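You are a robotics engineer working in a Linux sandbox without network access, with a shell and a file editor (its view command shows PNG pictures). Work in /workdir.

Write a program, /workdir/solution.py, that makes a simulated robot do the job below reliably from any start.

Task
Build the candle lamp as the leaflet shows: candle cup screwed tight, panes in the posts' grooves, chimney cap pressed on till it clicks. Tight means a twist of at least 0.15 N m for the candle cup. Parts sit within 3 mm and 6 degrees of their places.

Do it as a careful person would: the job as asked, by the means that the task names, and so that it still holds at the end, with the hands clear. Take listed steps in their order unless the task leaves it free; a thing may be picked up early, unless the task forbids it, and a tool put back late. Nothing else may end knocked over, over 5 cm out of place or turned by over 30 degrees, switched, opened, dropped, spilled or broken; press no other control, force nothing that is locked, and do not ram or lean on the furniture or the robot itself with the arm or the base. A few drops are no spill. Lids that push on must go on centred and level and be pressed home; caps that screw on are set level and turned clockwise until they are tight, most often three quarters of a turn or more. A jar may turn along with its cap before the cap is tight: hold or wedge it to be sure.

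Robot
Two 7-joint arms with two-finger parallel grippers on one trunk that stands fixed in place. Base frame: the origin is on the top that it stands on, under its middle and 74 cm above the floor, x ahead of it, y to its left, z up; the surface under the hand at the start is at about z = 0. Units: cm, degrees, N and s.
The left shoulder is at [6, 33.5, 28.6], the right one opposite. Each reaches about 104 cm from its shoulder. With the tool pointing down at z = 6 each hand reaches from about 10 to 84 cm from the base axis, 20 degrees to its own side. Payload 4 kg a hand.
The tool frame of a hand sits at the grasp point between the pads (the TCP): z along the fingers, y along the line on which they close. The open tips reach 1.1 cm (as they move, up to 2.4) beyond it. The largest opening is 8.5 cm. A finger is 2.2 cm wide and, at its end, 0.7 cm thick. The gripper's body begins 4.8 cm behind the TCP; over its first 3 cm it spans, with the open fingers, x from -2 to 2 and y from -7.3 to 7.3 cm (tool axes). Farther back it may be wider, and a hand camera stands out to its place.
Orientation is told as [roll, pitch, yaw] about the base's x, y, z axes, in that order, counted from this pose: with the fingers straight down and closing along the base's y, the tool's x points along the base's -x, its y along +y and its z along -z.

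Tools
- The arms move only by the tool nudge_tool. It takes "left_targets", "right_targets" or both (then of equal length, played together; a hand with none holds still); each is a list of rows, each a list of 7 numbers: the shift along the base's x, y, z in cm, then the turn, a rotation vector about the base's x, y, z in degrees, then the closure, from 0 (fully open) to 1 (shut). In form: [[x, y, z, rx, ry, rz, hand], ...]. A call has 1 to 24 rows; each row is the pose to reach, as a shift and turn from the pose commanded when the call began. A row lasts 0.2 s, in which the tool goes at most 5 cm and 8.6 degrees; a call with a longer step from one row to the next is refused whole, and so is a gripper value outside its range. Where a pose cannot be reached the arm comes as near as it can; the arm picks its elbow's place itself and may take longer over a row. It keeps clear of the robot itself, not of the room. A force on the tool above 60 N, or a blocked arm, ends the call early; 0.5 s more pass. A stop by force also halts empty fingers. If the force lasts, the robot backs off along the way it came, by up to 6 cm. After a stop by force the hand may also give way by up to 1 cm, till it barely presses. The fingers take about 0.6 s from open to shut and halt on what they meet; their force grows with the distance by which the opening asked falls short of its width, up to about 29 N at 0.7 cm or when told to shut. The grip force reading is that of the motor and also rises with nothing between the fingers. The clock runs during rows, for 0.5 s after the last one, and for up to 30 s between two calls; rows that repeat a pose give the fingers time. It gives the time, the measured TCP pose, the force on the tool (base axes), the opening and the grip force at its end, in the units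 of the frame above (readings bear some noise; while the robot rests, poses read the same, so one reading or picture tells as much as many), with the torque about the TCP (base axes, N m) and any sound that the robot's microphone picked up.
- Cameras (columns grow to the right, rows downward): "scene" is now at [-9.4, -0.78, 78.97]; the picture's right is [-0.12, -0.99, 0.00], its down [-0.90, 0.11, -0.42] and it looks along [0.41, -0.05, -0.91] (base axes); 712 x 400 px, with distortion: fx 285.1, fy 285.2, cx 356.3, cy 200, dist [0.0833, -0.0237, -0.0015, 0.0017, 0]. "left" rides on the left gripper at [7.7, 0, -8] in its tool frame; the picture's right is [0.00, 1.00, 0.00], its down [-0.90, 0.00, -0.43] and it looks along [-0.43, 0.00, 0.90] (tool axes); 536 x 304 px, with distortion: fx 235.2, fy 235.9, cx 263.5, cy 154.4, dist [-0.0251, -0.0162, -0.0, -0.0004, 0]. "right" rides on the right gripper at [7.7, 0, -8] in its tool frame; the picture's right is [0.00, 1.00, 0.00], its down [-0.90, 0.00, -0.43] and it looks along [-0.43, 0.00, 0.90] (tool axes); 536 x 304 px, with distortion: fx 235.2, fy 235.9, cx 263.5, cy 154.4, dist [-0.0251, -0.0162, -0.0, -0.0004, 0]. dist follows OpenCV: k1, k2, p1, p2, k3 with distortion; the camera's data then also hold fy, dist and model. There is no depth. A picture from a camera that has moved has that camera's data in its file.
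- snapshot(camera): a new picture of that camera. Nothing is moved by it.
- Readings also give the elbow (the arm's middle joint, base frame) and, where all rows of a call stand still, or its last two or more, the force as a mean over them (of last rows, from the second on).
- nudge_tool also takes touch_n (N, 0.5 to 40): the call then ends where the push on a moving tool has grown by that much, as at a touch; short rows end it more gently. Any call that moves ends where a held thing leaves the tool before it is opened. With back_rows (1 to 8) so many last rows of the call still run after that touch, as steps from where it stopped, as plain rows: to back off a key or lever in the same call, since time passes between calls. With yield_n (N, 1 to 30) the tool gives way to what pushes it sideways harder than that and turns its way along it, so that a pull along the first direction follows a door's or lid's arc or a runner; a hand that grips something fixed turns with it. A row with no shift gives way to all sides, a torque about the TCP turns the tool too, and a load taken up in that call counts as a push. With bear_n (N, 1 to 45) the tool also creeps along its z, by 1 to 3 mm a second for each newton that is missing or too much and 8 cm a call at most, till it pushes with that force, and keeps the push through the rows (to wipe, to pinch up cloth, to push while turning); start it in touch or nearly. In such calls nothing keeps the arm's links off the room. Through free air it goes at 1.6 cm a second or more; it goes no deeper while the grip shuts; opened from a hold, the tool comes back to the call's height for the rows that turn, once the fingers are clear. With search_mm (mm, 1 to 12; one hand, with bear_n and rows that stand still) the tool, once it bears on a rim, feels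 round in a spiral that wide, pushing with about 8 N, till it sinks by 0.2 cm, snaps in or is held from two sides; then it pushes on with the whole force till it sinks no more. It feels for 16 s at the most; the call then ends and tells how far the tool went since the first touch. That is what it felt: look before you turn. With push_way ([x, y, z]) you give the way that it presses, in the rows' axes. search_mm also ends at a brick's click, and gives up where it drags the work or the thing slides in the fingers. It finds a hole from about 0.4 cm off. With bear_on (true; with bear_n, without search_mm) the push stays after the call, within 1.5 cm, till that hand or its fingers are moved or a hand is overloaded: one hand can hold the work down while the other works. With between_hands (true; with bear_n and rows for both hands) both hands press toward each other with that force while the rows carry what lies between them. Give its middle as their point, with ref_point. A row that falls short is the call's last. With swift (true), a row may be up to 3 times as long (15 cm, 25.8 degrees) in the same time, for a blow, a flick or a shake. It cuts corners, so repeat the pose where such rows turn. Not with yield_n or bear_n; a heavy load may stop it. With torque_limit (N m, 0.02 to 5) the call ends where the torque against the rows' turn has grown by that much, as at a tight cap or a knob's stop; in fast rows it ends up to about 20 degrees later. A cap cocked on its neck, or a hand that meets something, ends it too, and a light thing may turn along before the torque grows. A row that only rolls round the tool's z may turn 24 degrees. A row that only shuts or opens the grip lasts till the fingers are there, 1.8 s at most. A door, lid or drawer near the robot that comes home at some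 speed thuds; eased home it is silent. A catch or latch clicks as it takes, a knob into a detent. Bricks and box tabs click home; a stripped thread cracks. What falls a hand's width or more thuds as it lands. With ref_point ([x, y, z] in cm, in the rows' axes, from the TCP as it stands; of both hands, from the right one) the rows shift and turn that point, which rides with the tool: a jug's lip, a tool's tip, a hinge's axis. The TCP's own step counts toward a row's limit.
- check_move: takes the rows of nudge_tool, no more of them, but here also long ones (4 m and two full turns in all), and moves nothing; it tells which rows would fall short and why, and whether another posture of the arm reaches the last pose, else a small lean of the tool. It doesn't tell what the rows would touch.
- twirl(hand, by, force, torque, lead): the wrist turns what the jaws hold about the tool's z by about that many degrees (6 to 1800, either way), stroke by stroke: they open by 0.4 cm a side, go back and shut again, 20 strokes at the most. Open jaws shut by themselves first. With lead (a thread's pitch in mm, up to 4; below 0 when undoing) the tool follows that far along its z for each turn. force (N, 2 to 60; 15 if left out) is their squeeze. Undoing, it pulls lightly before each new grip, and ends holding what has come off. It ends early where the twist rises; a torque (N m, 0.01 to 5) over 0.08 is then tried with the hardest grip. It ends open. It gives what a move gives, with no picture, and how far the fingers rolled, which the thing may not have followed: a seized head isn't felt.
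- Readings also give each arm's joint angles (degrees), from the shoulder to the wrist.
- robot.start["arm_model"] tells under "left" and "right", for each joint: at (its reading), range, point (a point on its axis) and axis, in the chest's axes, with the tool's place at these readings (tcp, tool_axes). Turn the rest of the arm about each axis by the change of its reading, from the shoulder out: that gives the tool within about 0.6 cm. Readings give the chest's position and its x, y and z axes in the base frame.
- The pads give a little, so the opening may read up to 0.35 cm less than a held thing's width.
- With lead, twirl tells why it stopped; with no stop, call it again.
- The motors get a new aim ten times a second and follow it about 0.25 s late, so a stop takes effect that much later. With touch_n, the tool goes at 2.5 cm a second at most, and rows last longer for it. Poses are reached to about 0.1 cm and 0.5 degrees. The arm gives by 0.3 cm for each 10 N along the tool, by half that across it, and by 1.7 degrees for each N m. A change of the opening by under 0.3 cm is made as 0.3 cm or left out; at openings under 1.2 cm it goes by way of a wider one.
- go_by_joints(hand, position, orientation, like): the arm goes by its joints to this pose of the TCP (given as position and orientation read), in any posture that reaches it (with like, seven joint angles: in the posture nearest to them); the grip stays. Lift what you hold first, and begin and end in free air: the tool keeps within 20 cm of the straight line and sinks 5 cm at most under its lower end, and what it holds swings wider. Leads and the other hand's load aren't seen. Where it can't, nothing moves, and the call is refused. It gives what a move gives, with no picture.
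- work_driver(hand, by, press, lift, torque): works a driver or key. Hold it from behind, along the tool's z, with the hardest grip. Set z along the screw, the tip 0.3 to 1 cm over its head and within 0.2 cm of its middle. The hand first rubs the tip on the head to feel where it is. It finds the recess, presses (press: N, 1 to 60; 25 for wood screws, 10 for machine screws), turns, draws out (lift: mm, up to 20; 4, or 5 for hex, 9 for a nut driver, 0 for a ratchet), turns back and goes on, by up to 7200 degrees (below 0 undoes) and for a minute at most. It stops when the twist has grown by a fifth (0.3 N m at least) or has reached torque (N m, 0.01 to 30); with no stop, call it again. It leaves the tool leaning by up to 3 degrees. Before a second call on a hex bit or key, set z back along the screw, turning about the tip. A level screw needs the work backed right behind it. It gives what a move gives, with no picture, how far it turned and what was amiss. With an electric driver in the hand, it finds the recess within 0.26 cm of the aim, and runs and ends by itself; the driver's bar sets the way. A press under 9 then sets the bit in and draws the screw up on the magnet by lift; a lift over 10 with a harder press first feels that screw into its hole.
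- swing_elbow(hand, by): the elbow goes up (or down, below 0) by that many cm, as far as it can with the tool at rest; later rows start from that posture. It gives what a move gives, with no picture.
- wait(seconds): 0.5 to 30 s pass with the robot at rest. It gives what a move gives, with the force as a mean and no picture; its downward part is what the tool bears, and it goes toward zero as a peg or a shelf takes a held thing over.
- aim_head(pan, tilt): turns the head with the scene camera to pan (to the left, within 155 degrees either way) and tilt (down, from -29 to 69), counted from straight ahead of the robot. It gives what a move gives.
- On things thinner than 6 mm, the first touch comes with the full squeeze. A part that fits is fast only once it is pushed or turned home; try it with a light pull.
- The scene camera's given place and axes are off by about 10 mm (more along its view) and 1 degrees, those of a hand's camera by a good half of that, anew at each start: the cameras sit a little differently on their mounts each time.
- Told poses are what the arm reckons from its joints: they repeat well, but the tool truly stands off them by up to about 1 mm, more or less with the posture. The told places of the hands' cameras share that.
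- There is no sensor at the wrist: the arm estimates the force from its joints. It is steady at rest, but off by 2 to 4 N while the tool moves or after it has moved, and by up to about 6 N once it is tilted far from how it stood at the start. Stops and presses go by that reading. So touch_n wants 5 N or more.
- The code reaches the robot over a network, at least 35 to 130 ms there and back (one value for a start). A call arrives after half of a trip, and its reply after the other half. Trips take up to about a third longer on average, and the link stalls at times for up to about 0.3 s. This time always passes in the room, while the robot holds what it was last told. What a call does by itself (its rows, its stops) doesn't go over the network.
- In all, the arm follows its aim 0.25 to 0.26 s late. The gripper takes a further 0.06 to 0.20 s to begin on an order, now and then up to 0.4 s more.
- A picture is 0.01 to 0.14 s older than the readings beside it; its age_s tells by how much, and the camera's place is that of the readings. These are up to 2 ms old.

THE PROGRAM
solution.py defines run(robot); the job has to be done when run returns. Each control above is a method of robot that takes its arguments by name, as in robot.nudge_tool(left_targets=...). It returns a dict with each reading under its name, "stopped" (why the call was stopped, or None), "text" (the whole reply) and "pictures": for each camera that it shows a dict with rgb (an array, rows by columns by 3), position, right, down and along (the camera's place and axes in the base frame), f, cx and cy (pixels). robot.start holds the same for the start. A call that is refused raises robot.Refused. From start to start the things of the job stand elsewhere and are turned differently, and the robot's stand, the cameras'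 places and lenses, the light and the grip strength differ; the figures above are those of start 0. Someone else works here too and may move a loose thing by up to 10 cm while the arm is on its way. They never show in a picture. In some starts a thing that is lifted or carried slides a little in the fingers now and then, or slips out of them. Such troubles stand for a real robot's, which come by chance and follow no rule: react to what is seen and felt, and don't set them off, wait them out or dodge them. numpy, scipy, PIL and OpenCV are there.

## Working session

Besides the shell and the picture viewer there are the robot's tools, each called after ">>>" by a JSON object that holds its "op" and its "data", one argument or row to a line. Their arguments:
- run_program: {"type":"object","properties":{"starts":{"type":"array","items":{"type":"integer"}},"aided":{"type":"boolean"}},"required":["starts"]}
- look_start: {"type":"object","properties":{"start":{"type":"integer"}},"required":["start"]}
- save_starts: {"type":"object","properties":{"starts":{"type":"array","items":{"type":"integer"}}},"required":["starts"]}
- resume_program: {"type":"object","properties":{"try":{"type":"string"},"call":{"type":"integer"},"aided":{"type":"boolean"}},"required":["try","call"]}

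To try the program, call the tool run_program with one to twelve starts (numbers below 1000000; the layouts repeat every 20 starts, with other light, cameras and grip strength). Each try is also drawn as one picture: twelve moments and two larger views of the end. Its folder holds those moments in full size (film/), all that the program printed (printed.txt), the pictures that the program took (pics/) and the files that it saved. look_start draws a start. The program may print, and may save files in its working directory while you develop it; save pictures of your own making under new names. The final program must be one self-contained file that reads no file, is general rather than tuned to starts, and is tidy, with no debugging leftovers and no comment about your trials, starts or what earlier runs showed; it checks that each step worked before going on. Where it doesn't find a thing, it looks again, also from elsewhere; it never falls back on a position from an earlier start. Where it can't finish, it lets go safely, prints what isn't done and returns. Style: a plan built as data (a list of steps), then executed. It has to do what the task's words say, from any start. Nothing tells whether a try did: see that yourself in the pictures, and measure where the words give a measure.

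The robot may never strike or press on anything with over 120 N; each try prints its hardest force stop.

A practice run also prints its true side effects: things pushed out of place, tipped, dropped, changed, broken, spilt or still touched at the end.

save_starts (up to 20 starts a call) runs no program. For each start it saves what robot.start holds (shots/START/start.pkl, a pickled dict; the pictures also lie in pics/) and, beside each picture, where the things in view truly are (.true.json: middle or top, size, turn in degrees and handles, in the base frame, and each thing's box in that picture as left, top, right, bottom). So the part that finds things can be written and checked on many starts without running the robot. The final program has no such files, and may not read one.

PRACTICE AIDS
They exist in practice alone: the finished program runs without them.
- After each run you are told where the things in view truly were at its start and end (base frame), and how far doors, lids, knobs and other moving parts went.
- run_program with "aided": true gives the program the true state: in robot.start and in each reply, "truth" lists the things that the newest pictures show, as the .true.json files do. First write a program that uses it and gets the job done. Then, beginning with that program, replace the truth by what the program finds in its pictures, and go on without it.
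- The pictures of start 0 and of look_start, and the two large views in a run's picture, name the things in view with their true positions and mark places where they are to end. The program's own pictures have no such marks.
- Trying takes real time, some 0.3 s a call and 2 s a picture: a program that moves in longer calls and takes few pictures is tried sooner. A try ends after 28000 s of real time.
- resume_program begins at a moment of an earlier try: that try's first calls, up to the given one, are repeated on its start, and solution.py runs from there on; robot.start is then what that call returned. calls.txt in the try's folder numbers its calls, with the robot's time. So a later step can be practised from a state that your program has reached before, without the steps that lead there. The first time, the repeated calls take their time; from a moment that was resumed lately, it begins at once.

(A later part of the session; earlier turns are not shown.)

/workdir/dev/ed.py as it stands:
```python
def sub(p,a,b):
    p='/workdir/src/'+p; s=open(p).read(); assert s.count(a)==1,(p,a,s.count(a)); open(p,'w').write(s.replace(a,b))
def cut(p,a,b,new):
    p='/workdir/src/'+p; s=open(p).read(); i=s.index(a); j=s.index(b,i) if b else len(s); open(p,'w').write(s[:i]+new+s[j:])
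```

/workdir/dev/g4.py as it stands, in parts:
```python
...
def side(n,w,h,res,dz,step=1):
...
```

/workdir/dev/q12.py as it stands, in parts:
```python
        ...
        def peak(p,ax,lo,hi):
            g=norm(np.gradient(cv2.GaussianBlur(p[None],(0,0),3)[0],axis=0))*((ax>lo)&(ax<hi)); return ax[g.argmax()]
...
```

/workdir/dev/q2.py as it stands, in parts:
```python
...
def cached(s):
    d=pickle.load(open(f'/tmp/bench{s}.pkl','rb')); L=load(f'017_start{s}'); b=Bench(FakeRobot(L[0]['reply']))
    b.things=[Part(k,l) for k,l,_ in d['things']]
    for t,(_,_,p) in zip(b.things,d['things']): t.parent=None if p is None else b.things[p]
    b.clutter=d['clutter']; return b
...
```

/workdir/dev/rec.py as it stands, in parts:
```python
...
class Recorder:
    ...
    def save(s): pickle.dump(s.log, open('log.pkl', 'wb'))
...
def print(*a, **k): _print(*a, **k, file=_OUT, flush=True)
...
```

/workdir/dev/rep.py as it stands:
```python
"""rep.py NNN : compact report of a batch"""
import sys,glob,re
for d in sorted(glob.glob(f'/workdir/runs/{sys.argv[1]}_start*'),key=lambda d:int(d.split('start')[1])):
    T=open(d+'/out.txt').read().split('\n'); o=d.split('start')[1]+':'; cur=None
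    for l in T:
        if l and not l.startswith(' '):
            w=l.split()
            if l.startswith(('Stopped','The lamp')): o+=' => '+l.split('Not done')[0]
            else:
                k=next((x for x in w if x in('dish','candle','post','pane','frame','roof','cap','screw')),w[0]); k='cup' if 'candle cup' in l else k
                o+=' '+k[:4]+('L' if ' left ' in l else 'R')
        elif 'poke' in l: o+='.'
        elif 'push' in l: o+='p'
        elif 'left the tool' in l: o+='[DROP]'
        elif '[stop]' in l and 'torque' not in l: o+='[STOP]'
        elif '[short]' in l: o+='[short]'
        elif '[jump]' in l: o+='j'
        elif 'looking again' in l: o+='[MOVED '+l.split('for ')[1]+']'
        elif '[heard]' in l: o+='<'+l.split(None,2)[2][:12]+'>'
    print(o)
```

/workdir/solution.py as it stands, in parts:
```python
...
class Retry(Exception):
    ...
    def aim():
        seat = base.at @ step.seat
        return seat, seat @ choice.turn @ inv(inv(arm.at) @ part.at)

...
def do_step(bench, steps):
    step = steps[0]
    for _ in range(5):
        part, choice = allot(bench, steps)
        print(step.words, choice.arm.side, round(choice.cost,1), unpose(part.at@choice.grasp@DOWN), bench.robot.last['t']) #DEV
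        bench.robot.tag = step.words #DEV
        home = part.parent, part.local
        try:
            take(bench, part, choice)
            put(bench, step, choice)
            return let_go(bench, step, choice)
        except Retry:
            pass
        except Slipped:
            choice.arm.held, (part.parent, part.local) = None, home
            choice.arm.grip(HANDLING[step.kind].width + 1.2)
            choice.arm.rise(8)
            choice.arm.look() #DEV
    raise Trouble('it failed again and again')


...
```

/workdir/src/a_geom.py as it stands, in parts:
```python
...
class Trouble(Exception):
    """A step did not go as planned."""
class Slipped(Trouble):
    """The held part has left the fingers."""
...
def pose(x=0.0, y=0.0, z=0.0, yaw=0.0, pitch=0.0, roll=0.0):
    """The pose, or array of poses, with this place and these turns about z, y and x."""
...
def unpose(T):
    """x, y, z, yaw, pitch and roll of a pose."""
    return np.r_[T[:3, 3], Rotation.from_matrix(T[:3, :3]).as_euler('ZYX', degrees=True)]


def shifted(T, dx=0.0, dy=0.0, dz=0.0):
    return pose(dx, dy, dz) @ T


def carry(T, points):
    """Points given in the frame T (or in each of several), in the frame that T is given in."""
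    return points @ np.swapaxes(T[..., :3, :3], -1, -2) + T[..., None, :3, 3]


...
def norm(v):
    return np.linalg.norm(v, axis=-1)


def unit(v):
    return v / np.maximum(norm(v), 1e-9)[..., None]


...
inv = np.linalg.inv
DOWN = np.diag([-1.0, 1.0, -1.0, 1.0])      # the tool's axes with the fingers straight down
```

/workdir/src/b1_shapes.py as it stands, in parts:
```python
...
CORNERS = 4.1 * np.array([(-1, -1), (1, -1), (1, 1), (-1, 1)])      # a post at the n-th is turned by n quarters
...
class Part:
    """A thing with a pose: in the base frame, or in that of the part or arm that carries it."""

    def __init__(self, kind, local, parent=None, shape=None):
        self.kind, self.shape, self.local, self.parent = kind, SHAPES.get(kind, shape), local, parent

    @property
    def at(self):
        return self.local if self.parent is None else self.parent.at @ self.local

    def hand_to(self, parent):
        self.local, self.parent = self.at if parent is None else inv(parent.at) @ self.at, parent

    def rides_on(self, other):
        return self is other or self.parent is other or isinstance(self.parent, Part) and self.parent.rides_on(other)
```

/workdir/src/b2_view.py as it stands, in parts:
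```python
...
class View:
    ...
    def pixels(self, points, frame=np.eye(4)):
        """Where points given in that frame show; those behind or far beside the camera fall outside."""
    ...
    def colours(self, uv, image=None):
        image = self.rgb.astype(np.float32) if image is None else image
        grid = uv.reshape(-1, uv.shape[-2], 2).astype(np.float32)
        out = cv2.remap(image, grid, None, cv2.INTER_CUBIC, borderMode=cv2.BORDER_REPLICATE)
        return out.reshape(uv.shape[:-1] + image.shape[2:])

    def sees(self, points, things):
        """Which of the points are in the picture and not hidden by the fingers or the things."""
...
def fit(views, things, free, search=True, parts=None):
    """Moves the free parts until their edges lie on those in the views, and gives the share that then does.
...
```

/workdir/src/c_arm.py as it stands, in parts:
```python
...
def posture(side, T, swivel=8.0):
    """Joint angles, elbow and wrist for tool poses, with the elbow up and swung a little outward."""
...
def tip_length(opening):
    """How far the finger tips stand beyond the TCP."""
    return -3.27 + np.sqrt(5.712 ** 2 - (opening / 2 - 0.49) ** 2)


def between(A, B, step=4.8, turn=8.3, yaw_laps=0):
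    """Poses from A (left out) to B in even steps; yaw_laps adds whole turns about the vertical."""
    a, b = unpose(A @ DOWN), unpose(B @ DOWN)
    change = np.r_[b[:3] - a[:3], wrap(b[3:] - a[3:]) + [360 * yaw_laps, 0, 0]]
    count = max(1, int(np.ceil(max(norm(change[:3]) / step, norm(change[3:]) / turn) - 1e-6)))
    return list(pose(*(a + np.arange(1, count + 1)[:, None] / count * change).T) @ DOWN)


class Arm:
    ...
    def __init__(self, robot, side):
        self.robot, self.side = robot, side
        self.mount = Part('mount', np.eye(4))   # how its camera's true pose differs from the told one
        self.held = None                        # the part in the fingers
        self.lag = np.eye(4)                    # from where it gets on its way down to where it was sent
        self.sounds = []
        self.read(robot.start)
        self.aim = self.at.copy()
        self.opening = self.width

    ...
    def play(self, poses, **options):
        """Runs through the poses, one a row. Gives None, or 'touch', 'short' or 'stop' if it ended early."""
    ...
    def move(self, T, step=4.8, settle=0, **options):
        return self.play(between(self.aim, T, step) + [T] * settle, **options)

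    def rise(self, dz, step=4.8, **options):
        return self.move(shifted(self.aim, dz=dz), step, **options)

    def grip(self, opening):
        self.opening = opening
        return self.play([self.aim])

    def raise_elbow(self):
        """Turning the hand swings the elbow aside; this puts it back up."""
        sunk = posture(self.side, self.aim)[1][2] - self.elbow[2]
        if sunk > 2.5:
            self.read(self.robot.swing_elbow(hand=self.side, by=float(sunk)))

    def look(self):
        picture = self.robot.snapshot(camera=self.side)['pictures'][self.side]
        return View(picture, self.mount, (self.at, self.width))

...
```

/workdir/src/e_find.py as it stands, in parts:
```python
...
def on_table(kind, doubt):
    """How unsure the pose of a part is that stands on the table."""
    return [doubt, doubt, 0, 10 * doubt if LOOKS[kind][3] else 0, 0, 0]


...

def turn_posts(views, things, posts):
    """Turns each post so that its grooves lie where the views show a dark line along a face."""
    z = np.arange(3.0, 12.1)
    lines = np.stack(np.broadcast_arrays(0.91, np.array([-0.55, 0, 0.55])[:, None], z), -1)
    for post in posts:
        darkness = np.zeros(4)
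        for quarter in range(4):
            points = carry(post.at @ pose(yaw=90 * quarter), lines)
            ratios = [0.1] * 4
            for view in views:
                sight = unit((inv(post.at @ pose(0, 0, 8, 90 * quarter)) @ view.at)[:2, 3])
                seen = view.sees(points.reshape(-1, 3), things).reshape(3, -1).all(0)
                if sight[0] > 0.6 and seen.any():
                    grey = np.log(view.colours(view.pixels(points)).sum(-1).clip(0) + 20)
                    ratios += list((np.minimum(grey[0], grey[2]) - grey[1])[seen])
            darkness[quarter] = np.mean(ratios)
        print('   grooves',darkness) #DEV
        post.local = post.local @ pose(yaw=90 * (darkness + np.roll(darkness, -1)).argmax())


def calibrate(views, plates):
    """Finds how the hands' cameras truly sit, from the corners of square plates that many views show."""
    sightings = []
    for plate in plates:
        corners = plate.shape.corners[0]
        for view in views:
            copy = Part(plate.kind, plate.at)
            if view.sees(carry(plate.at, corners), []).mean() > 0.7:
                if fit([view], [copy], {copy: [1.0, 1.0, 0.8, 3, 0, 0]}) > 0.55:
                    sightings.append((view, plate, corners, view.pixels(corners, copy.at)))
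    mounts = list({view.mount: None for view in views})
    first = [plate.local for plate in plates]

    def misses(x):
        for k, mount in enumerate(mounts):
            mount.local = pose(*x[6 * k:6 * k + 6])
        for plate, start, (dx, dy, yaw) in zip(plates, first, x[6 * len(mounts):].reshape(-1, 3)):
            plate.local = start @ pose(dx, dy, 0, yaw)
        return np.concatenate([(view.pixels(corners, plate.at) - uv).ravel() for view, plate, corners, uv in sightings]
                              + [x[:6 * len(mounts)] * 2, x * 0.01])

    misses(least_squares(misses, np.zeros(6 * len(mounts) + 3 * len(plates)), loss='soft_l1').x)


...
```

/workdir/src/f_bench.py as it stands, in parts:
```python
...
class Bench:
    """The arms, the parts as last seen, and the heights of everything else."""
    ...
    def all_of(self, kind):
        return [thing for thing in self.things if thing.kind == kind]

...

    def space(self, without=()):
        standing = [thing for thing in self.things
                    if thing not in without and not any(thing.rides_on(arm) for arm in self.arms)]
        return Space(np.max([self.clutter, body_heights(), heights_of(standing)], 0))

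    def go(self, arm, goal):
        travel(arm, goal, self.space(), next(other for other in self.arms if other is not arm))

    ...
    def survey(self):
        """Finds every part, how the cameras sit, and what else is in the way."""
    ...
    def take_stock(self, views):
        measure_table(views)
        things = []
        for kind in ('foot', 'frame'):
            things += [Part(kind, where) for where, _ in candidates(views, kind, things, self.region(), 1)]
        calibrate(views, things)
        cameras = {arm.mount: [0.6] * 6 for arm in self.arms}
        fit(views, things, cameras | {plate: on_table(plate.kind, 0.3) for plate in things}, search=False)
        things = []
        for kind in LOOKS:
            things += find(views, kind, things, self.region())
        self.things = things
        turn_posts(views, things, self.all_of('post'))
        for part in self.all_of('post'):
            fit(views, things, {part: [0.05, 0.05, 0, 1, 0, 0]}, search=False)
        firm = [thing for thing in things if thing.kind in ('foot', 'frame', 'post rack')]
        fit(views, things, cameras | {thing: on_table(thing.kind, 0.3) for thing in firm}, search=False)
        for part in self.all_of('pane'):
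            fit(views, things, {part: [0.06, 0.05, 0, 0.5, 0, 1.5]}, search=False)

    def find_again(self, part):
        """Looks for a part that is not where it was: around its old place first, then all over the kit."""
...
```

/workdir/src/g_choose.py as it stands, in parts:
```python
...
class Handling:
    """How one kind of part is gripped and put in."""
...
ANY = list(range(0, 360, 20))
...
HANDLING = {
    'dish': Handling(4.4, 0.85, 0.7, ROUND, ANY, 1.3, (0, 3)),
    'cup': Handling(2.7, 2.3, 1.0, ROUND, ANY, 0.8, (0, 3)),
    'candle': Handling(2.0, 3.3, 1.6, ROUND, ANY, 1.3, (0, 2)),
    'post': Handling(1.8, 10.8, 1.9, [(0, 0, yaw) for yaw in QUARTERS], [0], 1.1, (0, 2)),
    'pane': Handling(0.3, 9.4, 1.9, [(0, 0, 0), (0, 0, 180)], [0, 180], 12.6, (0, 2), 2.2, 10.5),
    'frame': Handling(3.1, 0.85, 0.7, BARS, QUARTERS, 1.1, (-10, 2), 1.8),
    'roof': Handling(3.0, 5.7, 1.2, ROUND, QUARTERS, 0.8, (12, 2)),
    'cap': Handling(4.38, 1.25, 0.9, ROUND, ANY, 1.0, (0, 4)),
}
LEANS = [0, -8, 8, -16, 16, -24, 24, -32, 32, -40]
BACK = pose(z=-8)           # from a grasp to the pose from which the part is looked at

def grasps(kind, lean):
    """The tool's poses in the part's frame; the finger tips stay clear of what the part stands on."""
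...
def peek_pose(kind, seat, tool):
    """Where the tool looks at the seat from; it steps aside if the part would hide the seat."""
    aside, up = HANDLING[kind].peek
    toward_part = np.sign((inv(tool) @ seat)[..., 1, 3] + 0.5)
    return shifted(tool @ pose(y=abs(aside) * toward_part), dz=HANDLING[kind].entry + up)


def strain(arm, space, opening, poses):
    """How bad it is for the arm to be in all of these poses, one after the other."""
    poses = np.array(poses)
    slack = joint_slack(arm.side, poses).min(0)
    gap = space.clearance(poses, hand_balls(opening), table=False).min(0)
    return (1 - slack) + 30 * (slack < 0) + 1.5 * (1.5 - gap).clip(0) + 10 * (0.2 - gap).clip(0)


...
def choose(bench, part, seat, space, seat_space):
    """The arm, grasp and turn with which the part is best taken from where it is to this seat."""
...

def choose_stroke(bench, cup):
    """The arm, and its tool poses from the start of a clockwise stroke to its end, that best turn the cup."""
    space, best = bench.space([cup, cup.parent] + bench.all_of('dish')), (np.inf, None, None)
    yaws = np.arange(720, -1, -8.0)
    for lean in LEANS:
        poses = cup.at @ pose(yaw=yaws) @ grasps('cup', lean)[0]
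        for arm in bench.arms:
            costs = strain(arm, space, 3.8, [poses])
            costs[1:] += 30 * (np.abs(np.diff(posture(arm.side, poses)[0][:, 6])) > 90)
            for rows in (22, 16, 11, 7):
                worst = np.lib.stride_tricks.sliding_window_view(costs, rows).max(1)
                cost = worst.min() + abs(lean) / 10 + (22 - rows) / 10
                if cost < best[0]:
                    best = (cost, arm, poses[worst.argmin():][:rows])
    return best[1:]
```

```bash
cd /workdir/dev && grep -B3 -A3 short ../runs/021_start5/out.txt | cut -c1-160 | tail -8; python3 - <<'E'
from ed import *
cut('e_find.py','def turn_posts','def calibrate','''def turn_post(views, things, post):
    """Turns a post so that its grooves lie where the views so far show a dark line. True if that changed it."""
    lines = np.stack(np.broadcast_arrays(0.91, np.linspace(-0.7, 0.7, 15)[:, None], np.arange(3.0, 12.1)), -1)
    for quarter, dips in enumerate(post.dips):
        points = carry(post.at @ pose(yaw=90 * quarter), lines)
        for view in views:
            sight = unit((inv(post.at @ pose(0, 0, 8, 90 * quarter)) @ view.at)[:2, 3])
            seen = view.sees(points[2::5].reshape(-1, 3), things).reshape(3, -1).all(0)
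            if sight[0] > 0.5 and seen.sum() >= 3:
                grey = np.log(view.colours(view.pixels(points)).sum(-1).clip(0) + 20)[:, seen]
                banks = np.minimum(np.maximum.accumulate(grey, 0), np.maximum.accumulate(grey[::-1], 0)[::-1])
                dips.append(np.median((banks - grey)[4:11].max(0)))
    darkness = np.array([np.mean(np.minimum(dips + [0.15], 0.4)) for dips in post.dips])
    print('   grooves', darkness, [len(d) for d in post.dips]) #DEV
    quarters = (darkness + np.roll(darkness, -1)).argmax()
    post.local, post.dips = post.local @ pose(yaw=90 * quarters), post.dips[quarters:] + post.dips[:quarters]
    return quarters != 0


''')
sub('b1_shapes.py',"""local, parent

    @property""","""local, parent
        self.dips = [[], [], [], []]        # of a post: how dark a line each of its faces has shown

    @property""")
sub('f_bench.py',"""        turn_posts(views, things, self.all_of('post'))
        for part in self.all_of('post'):
""","""        for part in self.all_of('post'):
            turn_post(views, things, part)
""")
sub('c_arm.py',"""        self.lag = np.eye(4)                    # from where it gets on its way down to where it was sent
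""","""        self.failures = []                      # tool poses that it has not reached or that did not work
""")
sub('g_choose.py',"""    return (1 - slack) + 30""","""    again = sum((norm((poses - T)[..., :3, 3]) < 3) & (norm((poses - T)[..., :3, :3]).max(-1) < 0.4)
                for T in arm.failures + [pose(z=-99)]).max(0)
    return 4 * again + (1 - slack) + 30""")
cut('g_choose.py','def choose_stroke',None,'''def choose_stroke(bench, cup):
    """The arm, and its tool poses in the cup's frame from the start of a clockwise stroke to its end."""
    space, best = bench.space([cup, cup.parent] + bench.all_of('dish')), (np.inf, None, None)
    for lean in LEANS:
        tools = pose(yaw=np.arange(720, -1, -STROKE_STEP)) @ grasps('cup', lean)[0]
        for arm in bench.arms:
            costs = strain(arm, space, 3.8, [cup.at @ tools])
            costs[1:] += 30 * (np.abs(np.diff(posture(arm.side, cup.at @ tools)[0][:, 6])) > 90)
            for rows in (22, 16, 11, 7):
                worst = np.lib.stride_tricks.sliding_window_view(costs, rows).max(1)
                cost = worst.min() + abs(lean) / 10 + (22 - rows) / 10
                if cost < best[0]:
                    best = (cost, arm, tools[worst.argmin():][:rows])
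    return best[1:]


def choose_press(bench, cap):
    """The arm, and its tool pose in the cap's frame, with which the shut finger tips rest on the cap's peak."""
    leans, yaws = np.meshgrid(LEANS[:5], ANY)
    tools = pose(0, 0, 2.15, yaws.ravel(), leans.ravel()) @ DOWN @ pose(z=-tip_length(0))
    space = bench.space([cap, cap.parent])
    costs = np.array([np.abs(leans.ravel()) / 5 + strain(arm, space, 0, [cap.at @ tools, cap.at @ tools @ BACK])
                      + norm((cap.at @ tools - arm.aim)[:, :3]).sum(-1) / 100 for arm in bench.arms])
    which, tool = np.unravel_index(costs.argmin(), costs.shape)
    return bench.arms[which], tools[tool]
''')
sub('g_choose.py',"BACK = pose","STROKE_STEP = 8.0\nBACK = pose")
E
cat > ../src/h_skills.py <<'E'


# ---------------------------------------------------------------- taking and placing

class Retry(Trouble):
    """The part or the lamp was not as expected; the step starts over."""


def root_of(part):
    return root_of(part.parent) if isinstance(part.parent, Part) else part


def still_there(bench, view, part, doubt=0.35):
    """Refines the pose of a part that stands on the table. False if the view does not show it there."""
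    old = part.local
    share = fit([view], bench.things, {part: on_table(part.kind, doubt)})
    print('   sight', part.kind, round(share,2), unpose(inv(old)@part.local)[[0,1,3]]) #DEV
    there = share > (0.2 if part is bench.just_found else 0.36)
    part.local, bench.just_found = part.local if there else old, None
    return there


def approach(bench, arm, part, tool):
    """Brings the hand up to this pose in the part's frame, looking on the way whether the part is still there."""
    bench.go(arm, part.at @ tool @ BACK)
    view = arm.look()
    if not still_there(bench, view, root_of(part)):
        bench.find_again(root_of(part))
        raise Retry('the %s has moved' % part.kind)
    if part.kind == 'post' and turn_post([view], bench.things, part):
        raise Retry('the grooves face another way')
    arm.move(part.at @ tool, step=1.0, settle=1, touch_n=12)
    if norm((arm.at - part.at @ tool)[:3, 3]) > 0.4:
        arm.failures.append(part.at @ tool)
        arm.move(part.at @ tool @ BACK)
        raise Retry('the hand does not get to the %s' % part.kind)


def close_on(arm, kind):
    """Shuts the fingers; if they do not meet such a part, opens them again and draws back."""
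    how, opening = HANDLING[kind], arm.opening
    arm.grip(0.0)
    print('   grip', arm.width) #DEV
    if abs(arm.width - how.width) > min(0.4, how.width / 2):
        arm.grip(opening)
        arm.move(arm.aim @ BACK)
        raise Retry('the fingers miss the %s' % kind)


def take(bench, part, choice):
    """Grips the part, measures how it sits in the fingers and lifts it free."""
    arm, how = choice.arm, HANDLING[part.kind]
    arm.opening = how.width + how.room
    approach(bench, arm, part, choice.grasp)
    close_on(arm, part.kind)
    x, _, z, _, pitch, _ = unpose(inv(arm.at) @ part.at @ choice.grasp)
    pinch = Part('pinch', pose(x, 0, z, pitch=pitch), arm)
    part.parent, part.local, arm.held = pinch, inv(choice.grasp), part
    level = Part('level', inv(pinch.at) @ pose(*pinch.at[:3, 3], unpose(arm.at @ DOWN)[3]), pinch)
    part.hand_to(level)
    old = level.local #DEV
    share = fit([arm.look()], bench.things, {level: [0.08, 0.02, 0, 0, 0, 0]})
    print('   held', round(share,2), unpose(inv(old)@level.local)[[0,1]]) #DEV
    part.hand_to(pinch)
    arm.rise(3.0, step=1.0)


def check_grip(bench, arm, view):
    """Follows the held part where the view plainly shows that it has turned, slid or tipped in the fingers."""
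    if arm.width < 0.5 * HANDLING[arm.held.kind].width:
        raise Slipped('the %s slipped out' % arm.held.kind)
    if arm.held.kind in ('post', 'pane'):       # seen end on, they show too little of that
        return
    pinch, part = arm.held.parent, arm.held
    old = part.at #DEV
    if part.kind == 'roof':
        fit([view], bench.things, {part: [0, 0, 0, 2.5, 0, 0]})
    firm = pinch.local
    share = fit([view], bench.things, {pinch: [0.02, 0.03, 0.03, 0.2, 0.1, 0.2]}, search=False)
    pinch.local = shifted(firm, *inv(arm.at)[:3, 2] * -0.4)
    loose = fit([view], bench.things, {pinch: [0.1, 0.03, 0.45, 1, 2, 1]})
    print('   in hand', arm.held.kind, round(share,2), round(loose,2), unpose(inv(old)@part.at)) #DEV
    if loose < max(0.55, share + 0.12):
        pinch.local = firm


def lower(arm, tool, low, step=0.13):
    """Goes down the upright through the tool pose to this height over it. False if it meets something first."""
    for touch in (6, 7, 9):
        ended = arm.move(shifted(tool, dz=low), step=step, touch_n=touch)
        if ended != 'touch':
            return ended is None
        height = arm.at[2, 3] - tool[2, 3]
        arm.play([shifted(tool, dz=height - 0.15)])
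        if arm.at[2, 3] - tool[2, 3] > height - 0.09:
            break
    return False


def poke(arm, tool, how, start):
    """Lowers the held part from this height toward the tool pose that seats it. Gives the height where it stops."""
    climb = between(arm.aim, shifted(arm.aim, dz=max(0.0, tool[2, 3] + start - arm.aim[2, 3])), 1.5)
    arm.play(climb + climb[-1:] + between(climb[-1], shifted(tool, dz=start), 2.5))
    if how.entry < 5 or lower(arm, tool, how.entry - 1.5) and lower(arm, tool, 1.8, 0.45):
        lower(arm, tool, -0.4)
    print('   poke', (arm.at-tool)[:3,3], arm.force) #DEV
    return arm.at[2, 3] - tool[2, 3]


def feel_in(arm, tool, how, pokes):
    """Pokes at, and then around, the tool pose that should seat the held part. True once it is down.

    The part may have slid down in the fingers, so a poke is in if it ends clearly deeper than the seat's rim
    should be, or than another poke has ended.
    """
    grid = np.stack(np.meshgrid(*[np.arange(-0.5, 0.51, 0.02)] * 2), -1).reshape(-1, 2)
    chance = (1 + (norm(grid) / 0.12) ** 2) ** -2
    target = (tool @ inv(arm.at) @ arm.held.at)[:2, 3]
    rim, start, ends, lags = how.entry, how.entry + 1.9, [], [np.zeros(2)]
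    for _ in range(pokes):
        spot = grid[cv2.GaussianBlur(chance.reshape(51, 51), (0, 0), 2.5).argmax()]
        sent = spot - np.mean(lags, 0)
        if ends and min(ends)[0] < rim - how.catch:
            sent = np.array(ends.pop(ends.index(min(ends)))[1:])
        height = poke(arm, shifted(tool, *sent), how, start)
        got = arm.held.at[:2, 3] - target
        print('     spot', spot, 'got', got) #DEV
        if height < rim - how.catch:
            if height > rim - how.entry + 0.15:
                arm.rise(-0.5 - height, step=0.2, touch_n=11)
                print('   push', (arm.at-tool)[:3,3], arm.force) #DEV
            return True
        ends.append((height, *sent))
        lags.append(got - sent)
        rim = max(rim, height)
        start = rim + (0.5 if min(ends)[0] < rim - how.catch else min(how.entry, 1.2) + 0.2)
        chance *= (1 - 0.85 * np.exp(-(norm(grid - got) / 0.07) ** 4)) * (1 - 0.4 * (norm(grid - spot) < 0.07))
    return False


def put(bench, arm, base, seat):
    """Carries the held part over this seat on the base and feels it in. False if it does not go in."""
    part, how, root = arm.held, HANDLING[arm.held.kind], root_of(base)

    def tool():
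        return base.at @ seat @ inv(inv(arm.at) @ part.at)

    for pokes in (4, 7, 12):
        while True:
            bench.go(arm, peek_pose(part.kind, base.at @ seat, tool()))
            view = arm.look()
            if still_there(bench, view, root):
                break
            bench.find_again(root)
        check_grip(bench, arm, view)
        before = root.local
        if feel_in(arm, tool(), how, pokes):
            stayed = base is not root or still_there(bench, arm.look(), root) and norm((root.at - before)[:2, 3]) < 0.5
            if stayed:
                root.local = before
                return True
        arm.rise(tool()[2, 3] + how.entry + 2.5 - arm.aim[2, 3], step=1.5)
    arm.failures.append(tool())
    return False


def let_go(arm, parent, local):
    """Opens the fingers on a part that now has this place, and draws back."""
    part, arm.held = arm.held, None
    part.parent, part.local = parent, local
    arm.grip(HANDLING[part.kind].width + 1.2)
    arm.move(arm.aim @ BACK, step=2.5)


def put_back(bench, arm, parent, local):
    """Returns the held part to its rack, or to its spot on the table."""
    if parent is None:
        tool = local @ inv(inv(arm.at) @ arm.held.at)
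        bench.go(arm, shifted(tool, dz=2.5))
        lower(arm, tool, -0.3)
    elif not put(bench, arm, parent, local):
        raise Trouble('the %s does not go back' % arm.held.kind)
    let_go(arm, parent, local)


def sits_right(bench, arm, part):
    """Whether the hand's camera shows the part in its seat."""
    view, seat = arm.look(), part.local
    fit([view], bench.things, {bench.foot: on_table('foot', 0.2)})
    share = fit([view], bench.things, {part: [0.15, 0.15, 0.15, 1.5 * (part.kind in ('post', 'frame', 'roof')), 1.5, 1.5]})
    off = unpose(inv(seat) @ part.local)
    print('   placed', round(share,2), off) #DEV
    part.local = seat @ pose(off[0], off[1], 0, off[3]) if part.kind in ('frame', 'roof') else seat
    return True


# ---------------------------------------------------------------- the steps

def allot(bench, steps):
    """The part and the choice of grasp for the first of these steps, such that the like steps after it stay easy."""
    like = [step for step in steps if step.kind == steps[0].kind and step.action is place]
    loose = [part for part in bench.all_of(steps[0].kind) if not part.rides_on(bench.foot)]
    base = bench.all_of(steps[0].base)[0]
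    under = [thing for thing in bench.things if thing.rides_on(bench.foot) and thing.kind in ('foot', 'dish', base.kind)]
    spaces = [(bench.space([part]), bench.space([part] + under)) for part in loose]
    choices = [[choose(bench, part, base.at @ step.seat, *both) for part, both in zip(loose, spaces)] for step in like]
    column = linear_sum_assignment([[choice.cost for choice in row] for row in choices])[1][0]
    return loose[column], choices[0][column]


def place(bench, steps):
    """Takes a part and puts it in its seat."""
    part, choice = allot(bench, steps)
    arm, base, seat = choice.arm, bench.all_of(steps[0].base)[0], steps[0].seat @ choice.turn
    print(steps[0].words, arm.side, round(choice.cost,1), unpose(part.at@choice.grasp@DOWN), bench.robot.last['t']) #DEV
    home = part.parent, part.local
    try:
        take(bench, part, choice)
        try:
            if not put(bench, arm, base, seat):
                raise Retry('the %s does not go in' % part.kind)
        except Trouble as trouble:
            if not isinstance(trouble, Slipped):
                print('   putting back:', trouble) #DEV
                put_back(bench, arm, *home)
            raise
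    except Slipped:
        let_go(arm, *home)
        arm.look() #DEV
        raise
    let_go(arm, base, seat)
    sits_right(bench, arm, part)


def screw_tight(bench, steps):
    """Turns the cup clockwise in strokes, bearing down so that the foot stays put, until it keeps resisting."""
    cup = bench.all_of('cup')[0]
    arm, stroke = choose_stroke(bench, cup)
    print('screw', arm.side, len(stroke), unpose(cup.at@stroke[0]@DOWN), bench.robot.last['t']) #DEV
    arm.opening = 3.8
    approach(bench, arm, cup, stroke[0])
    stroke, total, resisted = cup.at @ stroke, 0, 0
    while True:
        close_on(arm, 'cup')
        ended = arm.play(shifted(stroke[1:], dz=-0.55), torque_limit=0.3)
        rows = norm((stroke - arm.aim)[:, :3, :3].reshape(-1, 9)).argmin()
        total += STROKE_STEP * rows
        resisted = 0 if ended != 'stop' else resisted + 1 if rows < 5 else 1
        print('   stroke', 8*rows, ended, total, arm.force, arm.width, (arm.at-stroke[0])[2,3].round(2), bench.robot.last[arm.side+'_wrist_torque']) #DEV
        arm.grip(3.8)
        if resisted >= (2 if total > 900 else 4) or total > 2000:
            break
        arm.play(stroke[rows::-1])
        arm.raise_elbow()
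    arm.move(arm.aim @ BACK, step=2.5)
    cup.local = pose(z=2.2)
    if not still_there(bench, arm.look(), bench.foot, 0.7):
        bench.find_again(bench.foot)
    if resisted < 2:
        raise Retry('the cup does not get tight')


def press_home(bench, steps):
    """Presses on the cap with the shut finger tips, harder and harder, until it is heard to click."""
    cap = bench.all_of('cap')[0]
    if bench.clicked():
        return
    arm, tool = choose_press(bench, cap)
    print('press cap', arm.side, unpose(cap.at@tool@DOWN), bench.robot.last['t']) #DEV
    arm.opening = 0.0
    approach(bench, arm, cap, shifted(tool, dz=1.2))
    for push, step in ((10, 0.2), (18, 0.2), (26, 0.2), (34, 0.2), (40, 0.2), (40, 0.4)):
        if not bench.clicked():
            arm.move(shifted(cap.at @ tool, dz=-3.5), step=step, touch_n=push)
            print('   cap', push, (arm.at-cap.at@tool)[:3,3], arm.force) #DEV
    arm.rise(7, step=2.5)
    if not bench.clicked():
        raise Retry('the cap does not click')


# ---------------------------------------------------------------- the plan

@dataclass
class Step:
    words: str
    action: object
    kind: str                   # of the part
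    base: str = None            # the kind of part that it goes on
    seat: np.ndarray = None     # its place on that


PLAN = [
    Step('drip dish over the stud', place, 'dish', 'foot', pose(z=2.0)),
    Step('candle cup on the stud', place, 'cup', 'foot', pose(z=2.5)),
    Step('candle cup screwed tight', screw_tight, 'cup'),
    Step('candle in the cup', place, 'candle', 'cup', pose(z=1.6)),
    *[Step('post %d in the foot' % (n + 1), place, 'post', 'foot', pose(*CORNERS[n], 0.9, 90 * n)) for n in range(4)],
    *[Step('pane %d in the grooves' % (n + 1), place, 'pane', 'foot', pose(yaw=90 * n) @ pose(0, -4.1, 2.0))
      for n in range(4)],
    Step('top frame on the posts', place, 'frame', 'foot', pose(z=13.5)),
    Step('roof on the frame', place, 'roof', 'frame', pose(z=0.4)),
    Step('chimney cap on the roof', place, 'cap', 'roof', pose(z=5.6)),
    Step('chimney cap pressed till it clicks', press_home, 'cap'),
]


def carry_out(bench, steps):
    """Does the first of these steps, starting it over if it goes wrong."""
    bench.robot.tag = steps[0].words #DEV
    for tries_left in range(6, -1, -1):
        try:
            return steps[0].action(bench, steps)
        except (Retry, Slipped) as trouble:
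            print('   retry:', trouble) #DEV
            if not tries_left:
                raise


def run(robot):
    robot = Recorder(robot) #DEV
    bench, done = Bench(robot), 0
    try:
        bench.survey()
        for done in range(len(PLAN)):
            carry_out(bench, PLAN[done:])
        print('The lamp is built.')
    except Trouble as trouble:
        print('Stopped: %s. Not done: %s.' % (trouble, '; '.join(step.words for step in PLAN[done:])))
    finally: robot.save() #DEV
    for arm in bench.arms:
        arm.rise(max(0.0, 36 - arm.aim[2, 3]))
E
python3 - <<'E'
from ed import *
sub('f_bench.py',"""    def space(self""","""    def clicked(self):
        return any(word in sound for arm in self.arms for sound in arm.sounds for word in ('snap', 'click'))

    def space(self""")
sub('h_skills.py',"""    home = part.parent, part.local
""","""    home = part.parent, part.local
    for hand in bench.arms:
        hand.sounds = []
""")
sub('g_choose.py',"'cap': Handling(4.38, 1.25, 0.9,","'cap': Handling(4.38, 1.25, 1.05,")
sub('g_choose.py',"'roof': Handling(3.0, 5.7, 1.2,","'roof': Handling(3.0, 5.3, 1.2,")
E
sed -i "s/elif 'poke' in l/elif 'retry:' in l: o+='{'+l.split('retry: ')[1][4:]+'}'\n        elif 'poke' in l/; s/'roof','cap','screw'/'roof','cap','screw','press'/" rep.py; sed -i "s/k='cup' if 'candle cup' in l else k/k='cup' if 'candle cup' in l else 'cap' if 'chimney' in l else k/" rep.py
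cd .. && ./build.sh && cat > dev/q6.py <<'E'
from q2 import *
for s in map(int,sys.argv[1:]):
    b=cached(s); o=f'{s:2d}'; t=time.time()
    for i,st in enumerate(PLAN):
        if st.action is place:
            part,c=allot(b,PLAN[i:]); base=b.all_of(st.base)[0]
            o+=f" {st.kind[:4]}:{c.arm.side[0]}{unpose(c.grasp@DOWN)[4]:+.0f}/{c.cost:.1f}"
            part.parent,part.local=base,st.seat@c.turn
        elif st.kind=='cup': arm,S=choose_stroke(b,part); o+=f' scr:{arm.side[0]}{len(S)}'
        else: arm,T=choose_press(b,part); o+=f' press:{arm.side[0]}{unpose(T@DOWN)[4]:+.0f}'
    print(o,f'{time.time()-t:.0f}s',flush=True)
E
cd dev; python3 q6.py 0 2 6 10 11 19
```

```text
--
   sight dish 0.65 [0.04 0.11 0.  ]
   grip 4.46 [-0.01 -0.01  0.02  0.    0.   -0.1 ]
   held 0.69 [ 0.01  0.02 -0.  ]
   [short] 47 right row 4 (row 4: joint 4 at its end (1 is at the shoulder); short by 4.8 cm and 0.0 degrees)
   [jump] 48 right [32.17 10.88 29.31]
   sight foot 0.73 [ 0.06 -0.    0.06]
   in hand dish 0.83 [-0.06  0.03 -0.01  0.    0.01 -0.12] 0.84 [-0.09  0.02  0.02 -0.   -0.11 -0.34]
 0 dish:l+0/0.2 cup:l+0/0.0 scr:l22 cand:l+0/0.0 post:l+0/0.0 post:l+0/0.0 post:l+0/0.0 post:l+0/0.0 pane:l+0/1.4 pane:l+0/3.5 pane:l+0/0.4 pane:r+0/0.4 fram:l+0/0.0 roof:r+0/0.0 cap:r-24/2.4 press:r+0 2s
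 2 dish:r+0/0.7 cup:r-16/1.6 scr:l22 cand:l+0/0.0 post:l+0/0.0 post:l+0/0.0 post:l+0/0.0 post:l+0/0.0 pane:l+0/4.1 pane:l+0/1.2 pane:r-40/8.1 pane:l+0/0.0 fram:l+0/0.0 roof:r+0/0.1 cap:r-16/4.1 press:r+0 3s
 6 dish:l+0/0.0 cup:l+0/0.0 scr:l22 cand:l+0/1.2 post:l+0/0.0 post:l+0/0.0 post:l+0/0.0 post:l+0/0.7 pane:l+0/1.1 pane:l+0/4.3 pane:l+0/0.0 pane:l+0/0.0 fram:l+0/0.0 roof:r+0/0.0 cap:l+0/0.7 press:r+0 2s
10 dish:l+8/0.8 cup:r+0/1.1 scr:r22 cand:r-8/18.3 post:l+16/1.6 post:r+0/0.0 post:l+8/0.9 post:l-8/1.5 pane:r+0/4.7 pane:r+0/1.8 pane:r+0/0.0 pane:r-16/2.9 fram:r-16/2.2 roof:r+0/0.0 cap:r+0/0.5 press:r+0 3s
11 dish:l+16/1.6 cup:l+16/1.6 scr:r22 cand:r+0/0.4 post:r+0/0.0 post:r+0/0.0 post:r-8/0.8 post:r+0/0.0 pane:r+0/4.5 pane:r+0/0.0 pane:r+0/1.2 pane:r+0/0.4 fram:r+0/0.7 roof:r+0/0.1 cap:l+32/4.3 press:r+0 3s
19 dish:l+0/2.7 cup:l-8/1.0 scr:l22 cand:l+0/0.7 post:l-8/0.9 post:l+0/0.0 post:l+0/0.0 post:l+0/0.4 pane:l+0/4.6 pane:l+0/1.7 pane:l+0/0.2 pane:r+24/3.7 fram:r+24/2.4 roof:l+0/0.0 cap:l-32/3.6 press:l+0 3s
```

```bash
cd /workdir && ls src dev runs && wc -l src/* && cat build.sh && cat src/a_geom.py src/b1_shapes.py
```

```text
dev:
arm2.py
base.py
cal.pkl
data.py
ed.py
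ex1.py
ex2.py
ex3.py
ex4.py
g1.py
g2.py
g3.py
g4.py
g5.py
hlp.py
kin.py
lay.py
lib.py
mont.py
p1.py
p10.py
p11.py
p12.py
p2.py
p3.py
p4.py
p5.py
p6.py
p7.py
p8.py
p9.py
q1.py
q10.py
q11.py
q12.py
q13.py
q14.py
q15.py
q2.py
q3.py
q4.py
q5.py
q6.py
q7.py
q8.py
q9.py
rec.py
rep.py
s1.py
sh.py
t1.py
t2.py
t3.py
t4.py
t5.py
t6.py
t7.py
views1.pkl
vis0.py

runs:
002_start6
003_start6
004_start6
005_start1
006_start1
007_start3
008_start3
009_start3
010_start1
011_start1
012_start1
013_start1
014_start1
015_start1
016_start0
016_start10
016_start19
017_start0
017_start1
017_start10
017_start11
017_start13
017_start19
017_start2
017_start3
017_start4
017_start5
017_start6
017_start7
018_start1
018_start3
019_start1
019_start3
020_start1
020_start3
020_start5
020_start7
021_start1
021_start3
021_start5
021_start7

src:
a_geom.py
b1_shapes.py
b2_view.py
c_arm.py
d_space.py
e_find.py
f_bench.py
g_choose.py
h_skills.py
   70 src/a_geom.py
  113 src/b1_shapes.py
  176 src/b2_view.py
  151 src/c_arm.py
  145 src/d_space.py
  169 src/e_find.py
  111 src/f_bench.py
  116 src/g_choose.py
  333 src/h_skills.py
 1384 total
#!/bin/bash
# dev build (with recorder) or, with "final", the tidy one
cd /workdir/src
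if [ "$1" = final ]; then cat $(ls *.py | sort) | grep -v '#DEV$' > ../solution.py
else cat $(ls *.py | sort) ../dev/rec.py ${1:+../dev/$1} > ../solution.py; fi
python3 -m py_compile ../solution.py
"""Builds the candle lamp: dish, cup, candle, posts, panes, top frame, roof and chimney cap.

Lengths are in cm and angles in degrees. A pose is a 4 x 4 matrix in the robot's base frame.
"""
from dataclasses import dataclass
from functools import cached_property

import cv2
import numpy as np
from scipy.optimize import least_squares, linear_sum_assignment
from scipy.spatial.transform import Rotation


class Trouble(Exception):
    """A step did not go as planned."""


class Slipped(Trouble):
    """The held part has left the fingers."""


# ---------------------------------------------------------------- poses

def pose(x=0.0, y=0.0, z=0.0, yaw=0.0, pitch=0.0, roll=0.0):
    """The pose, or array of poses, with this place and these turns about z, y and x."""
    x, y, z, yaw, pitch, roll = np.broadcast_arrays(x, y, z, yaw, pitch, roll)
    angles = np.stack([yaw, pitch, roll], -1).reshape(-1, 3)
    out = np.zeros(x.shape + (4, 4))
    out[..., :3, :3] = Rotation.from_euler('ZYX', angles, degrees=True).as_matrix().reshape(x.shape + (3, 3))
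    out[..., :, 3] = np.stack([x, y, z, np.ones(x.shape)], -1)
    return out


def unpose(T):
    """x, y, z, yaw, pitch and roll of a pose."""
    return np.r_[T[:3, 3], Rotation.from_matrix(T[:3, :3]).as_euler('ZYX', degrees=True)]


def shifted(T, dx=0.0, dy=0.0, dz=0.0):
    return pose(dx, dy, dz) @ T


def carry(T, points):
    """Points given in the frame T (or in each of several), in the frame that T is given in."""
    return points @ np.swapaxes(T[..., :3, :3], -1, -2) + T[..., None, :3, 3]


def wrap(angle, period=360.0):
    return (angle + period / 2) % period - period / 2


def norm(v):
    return np.linalg.norm(v, axis=-1)


def unit(v):
    return v / np.maximum(norm(v), 1e-9)[..., None]


def turn_between(A, B):
    return Rotation.from_matrix(B[:3, :3] @ A[:3, :3].T).as_rotvec(degrees=True)


def tilt_of(T):
    return np.degrees(np.arccos(np.clip(T[2, 2], -1, 1)))


inv = np.linalg.inv
DOWN = np.diag([-1.0, 1.0, -1.0, 1.0])      # the tool's axes with the fingers straight down



# ---------------------------------------------------------------- the parts' shapes

UP = np.array([0.0, 0.0, 1.0])


def ring(width, depth, z, corner=0.0, at=(0.0, 0.0)):
    """The outline of a rectangle with round corners, anticlockwise."""
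    count = 1 if corner == 0 else 8 if 2 * corner > width - 1e-6 else 3
    angle = (np.arange(4 * count) + 0.5) * np.pi / 2 / count
    way = np.c_[np.cos(angle), np.sin(angle)]
    xy = np.sign(way) * [width / 2 - corner, depth / 2 - corner] + way * corner / np.cos(np.pi / 4 / count)
    return np.c_[xy + at, np.full(len(xy), z)]


def circle(diameter, z):
    return ring(diameter, diameter, z, diameter / 2)


class Shape:
    """Convex solids, which hide things, and points on their edges, which are looked for in pictures."""

    def __init__(self, spacing=0.4):
        self.spacing, self.solids, self.corners = spacing, [], []
        self.edges = np.zeros((0, 14))      # point, direction, two face normals, outline only, bright side

    def edge(self, a, b, face, other_face, outline=False, bright=0):
        count = max(1, round(norm(b - a) / self.spacing))
        points = a + (b - a) * (np.arange(count)[:, None] + 0.5) / count
        rest = np.r_[unit(b - a), face, other_face, outline, bright]
        self.edges = np.vstack([self.edges, np.c_[points, np.tile(rest, (count, 1))]])
        return self

    def solid(self, low, high, edges='low high side', bright=0, hollow=False):
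        """The solid between two outlines; bright is 1 if its top is brighter than what is next to it."""
        sides = unit(np.cross(np.roll(low, -1, 0) - low, high - low))
        normals = np.vstack([sides, UP, -UP])
        if not hollow:
            self.solids.append(np.c_[normals, (normals * np.vstack([low, high[0], low[0]])).sum(1)])
        self.corners.append(np.vstack([low, high]))
        for i, side in enumerate(sides):
            after = (i + 1) % len(low)
            if 'low' in edges:
                self.edge(low[i], low[after], side, -UP)
            if 'high' in edges:
                self.edge(high[i], high[after], side, UP, bright=bright)
            if 'side' in edges:
                self.edge(low[i], high[i], side, sides[i - 1], outline=len(low) > 4)
        return self

    def block(self, width, depth, low, high, corner=0.0, at=(0.0, 0.0), **options):
        return self.solid(ring(width, depth, low, corner, at), ring(width, depth, high, corner, at), **options)

    def cylinder(self, diameter, low, high, **options):
        return self.solid(circle(diameter, low), circle(diameter, high), **options)

    def hole(self, outline, bright=-1):
        for a, b in zip(outline, np.roll(outline, -1, 0)):
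            self.edge(a, b, UP, UP, bright=bright)
        return self


CORNERS = 4.1 * np.array([(-1, -1), (1, -1), (1, 1), (-1, 1)])      # a post at the n-th is turned by n quarters
RACKED = {'post rack': ('post', pose([-7.5, -2.5, 2.5, 7.5], [-2, 2, -2, 2], 1.3)),
          'pane rack': ('pane', pose([-7.5, -2.5, 2.5, 7.5], 0, 1.2, 90))}


def make_shapes():
    foot = Shape().block(11.4, 11.4, 0, 2.0, 0.5, edges='high', bright=1).cylinder(0.6, 2.0, 3.3, edges='')
    frame = Shape().block(11.4, 11.4, 0, 1.2, 0.5, edges='high', bright=1).hole(ring(5.2, 5.2, 1.2))
    for corner in CORNERS:
        foot.hole(ring(1, 1, 2.0, at=corner))
        frame.hole(ring(1.12, 1.12, 1.2, at=corner))
    post = Shape().block(1.8, 1.8, 1.1, 12.6, bright=1)
    post.block(0.9, 0.9, 0, 1.1, edges='low side').block(0.9, 0.9, 12.6, 13.7, edges='high side', bright=1)
    for out in np.eye(3)[:2]:
        for side in (-1, 1):
            lip = 0.9 * out + 0.21 * side * np.cross(UP, out)
            post.edge(lip + 1.1 * UP, lip + 12.6 * UP, out, out, bright=-side)
    roof = Shape().block(12.4, 12.4, 0.8, 1.12, edges='high').cylinder(2.98, 3.7, 6.6, edges='high side')
    roof.solid(ring(12.4, 12.4, 1.12), ring(3.4, 3.4, 3.7), edges='side high')
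    cap = Shape().cylinder(3.4, 0, 1.2, edges='low side').cylinder(4.38, 1.2, 1.3, edges='high')
    cap.solid(circle(4.38, 1.3), circle(0.6, 2.15), edges='side')
    dish = Shape().solid(circle(4.35, 0), circle(4.5, 0.9), edges='low high', hollow=True)
    dish.cylinder(4.3, 0, 0.2, edges='').hole(circle(4.14, 0.9), 0).hole(circle(0.72, 0.2)[::2], 0)
    cup = Shape().cylinder(1.6, 0, 1.6, edges='low side').cylinder(2.7, 1.6, 3.0).hole(circle(2.07, 3.0))
    pads = Shape(0.1).hole(carry(pose(1.1, 0, 0.3, pitch=90), ring(3.36, 1.15, 0)), bright=0)
    return {'pads': pads, 'foot': foot, 'frame': frame, 'post': post, 'roof': roof, 'cap': cap, 'dish': dish, 'cup': cup,
            'candle': Shape().cylinder(2.0, 0, 4.52), 'pane': Shape().block(7.1, 0.3, 0, 11.3),
            'post rack': Shape(0.6).block(19, 7.5, 0, 2.4, 0.5, edges='low high'),
            'pane rack': Shape(0.6).block(20, 9, 0, 2.8, 0.5, edges='low high')}


SHAPES = make_shapes()


class Part:
    """A thing with a pose: in the base frame, or in that of the part or arm that carries it."""

    def __init__(self, kind, local, parent=None, shape=None):
        self.kind, self.shape, self.local, self.parent = kind, SHAPES.get(kind, shape), local, parent
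        self.dips = [[], [], [], []]        # of a post: how dark a line each of its faces has shown

    @property
    def at(self):
        return self.local if self.parent is None else self.parent.at @ self.local

    def hand_to(self, parent):
        self.local, self.parent = self.at if parent is None else inv(parent.at) @ self.at, parent

    def rides_on(self, other):
        return self is other or self.parent is other or isinstance(self.parent, Part) and self.parent.rides_on(other)
```

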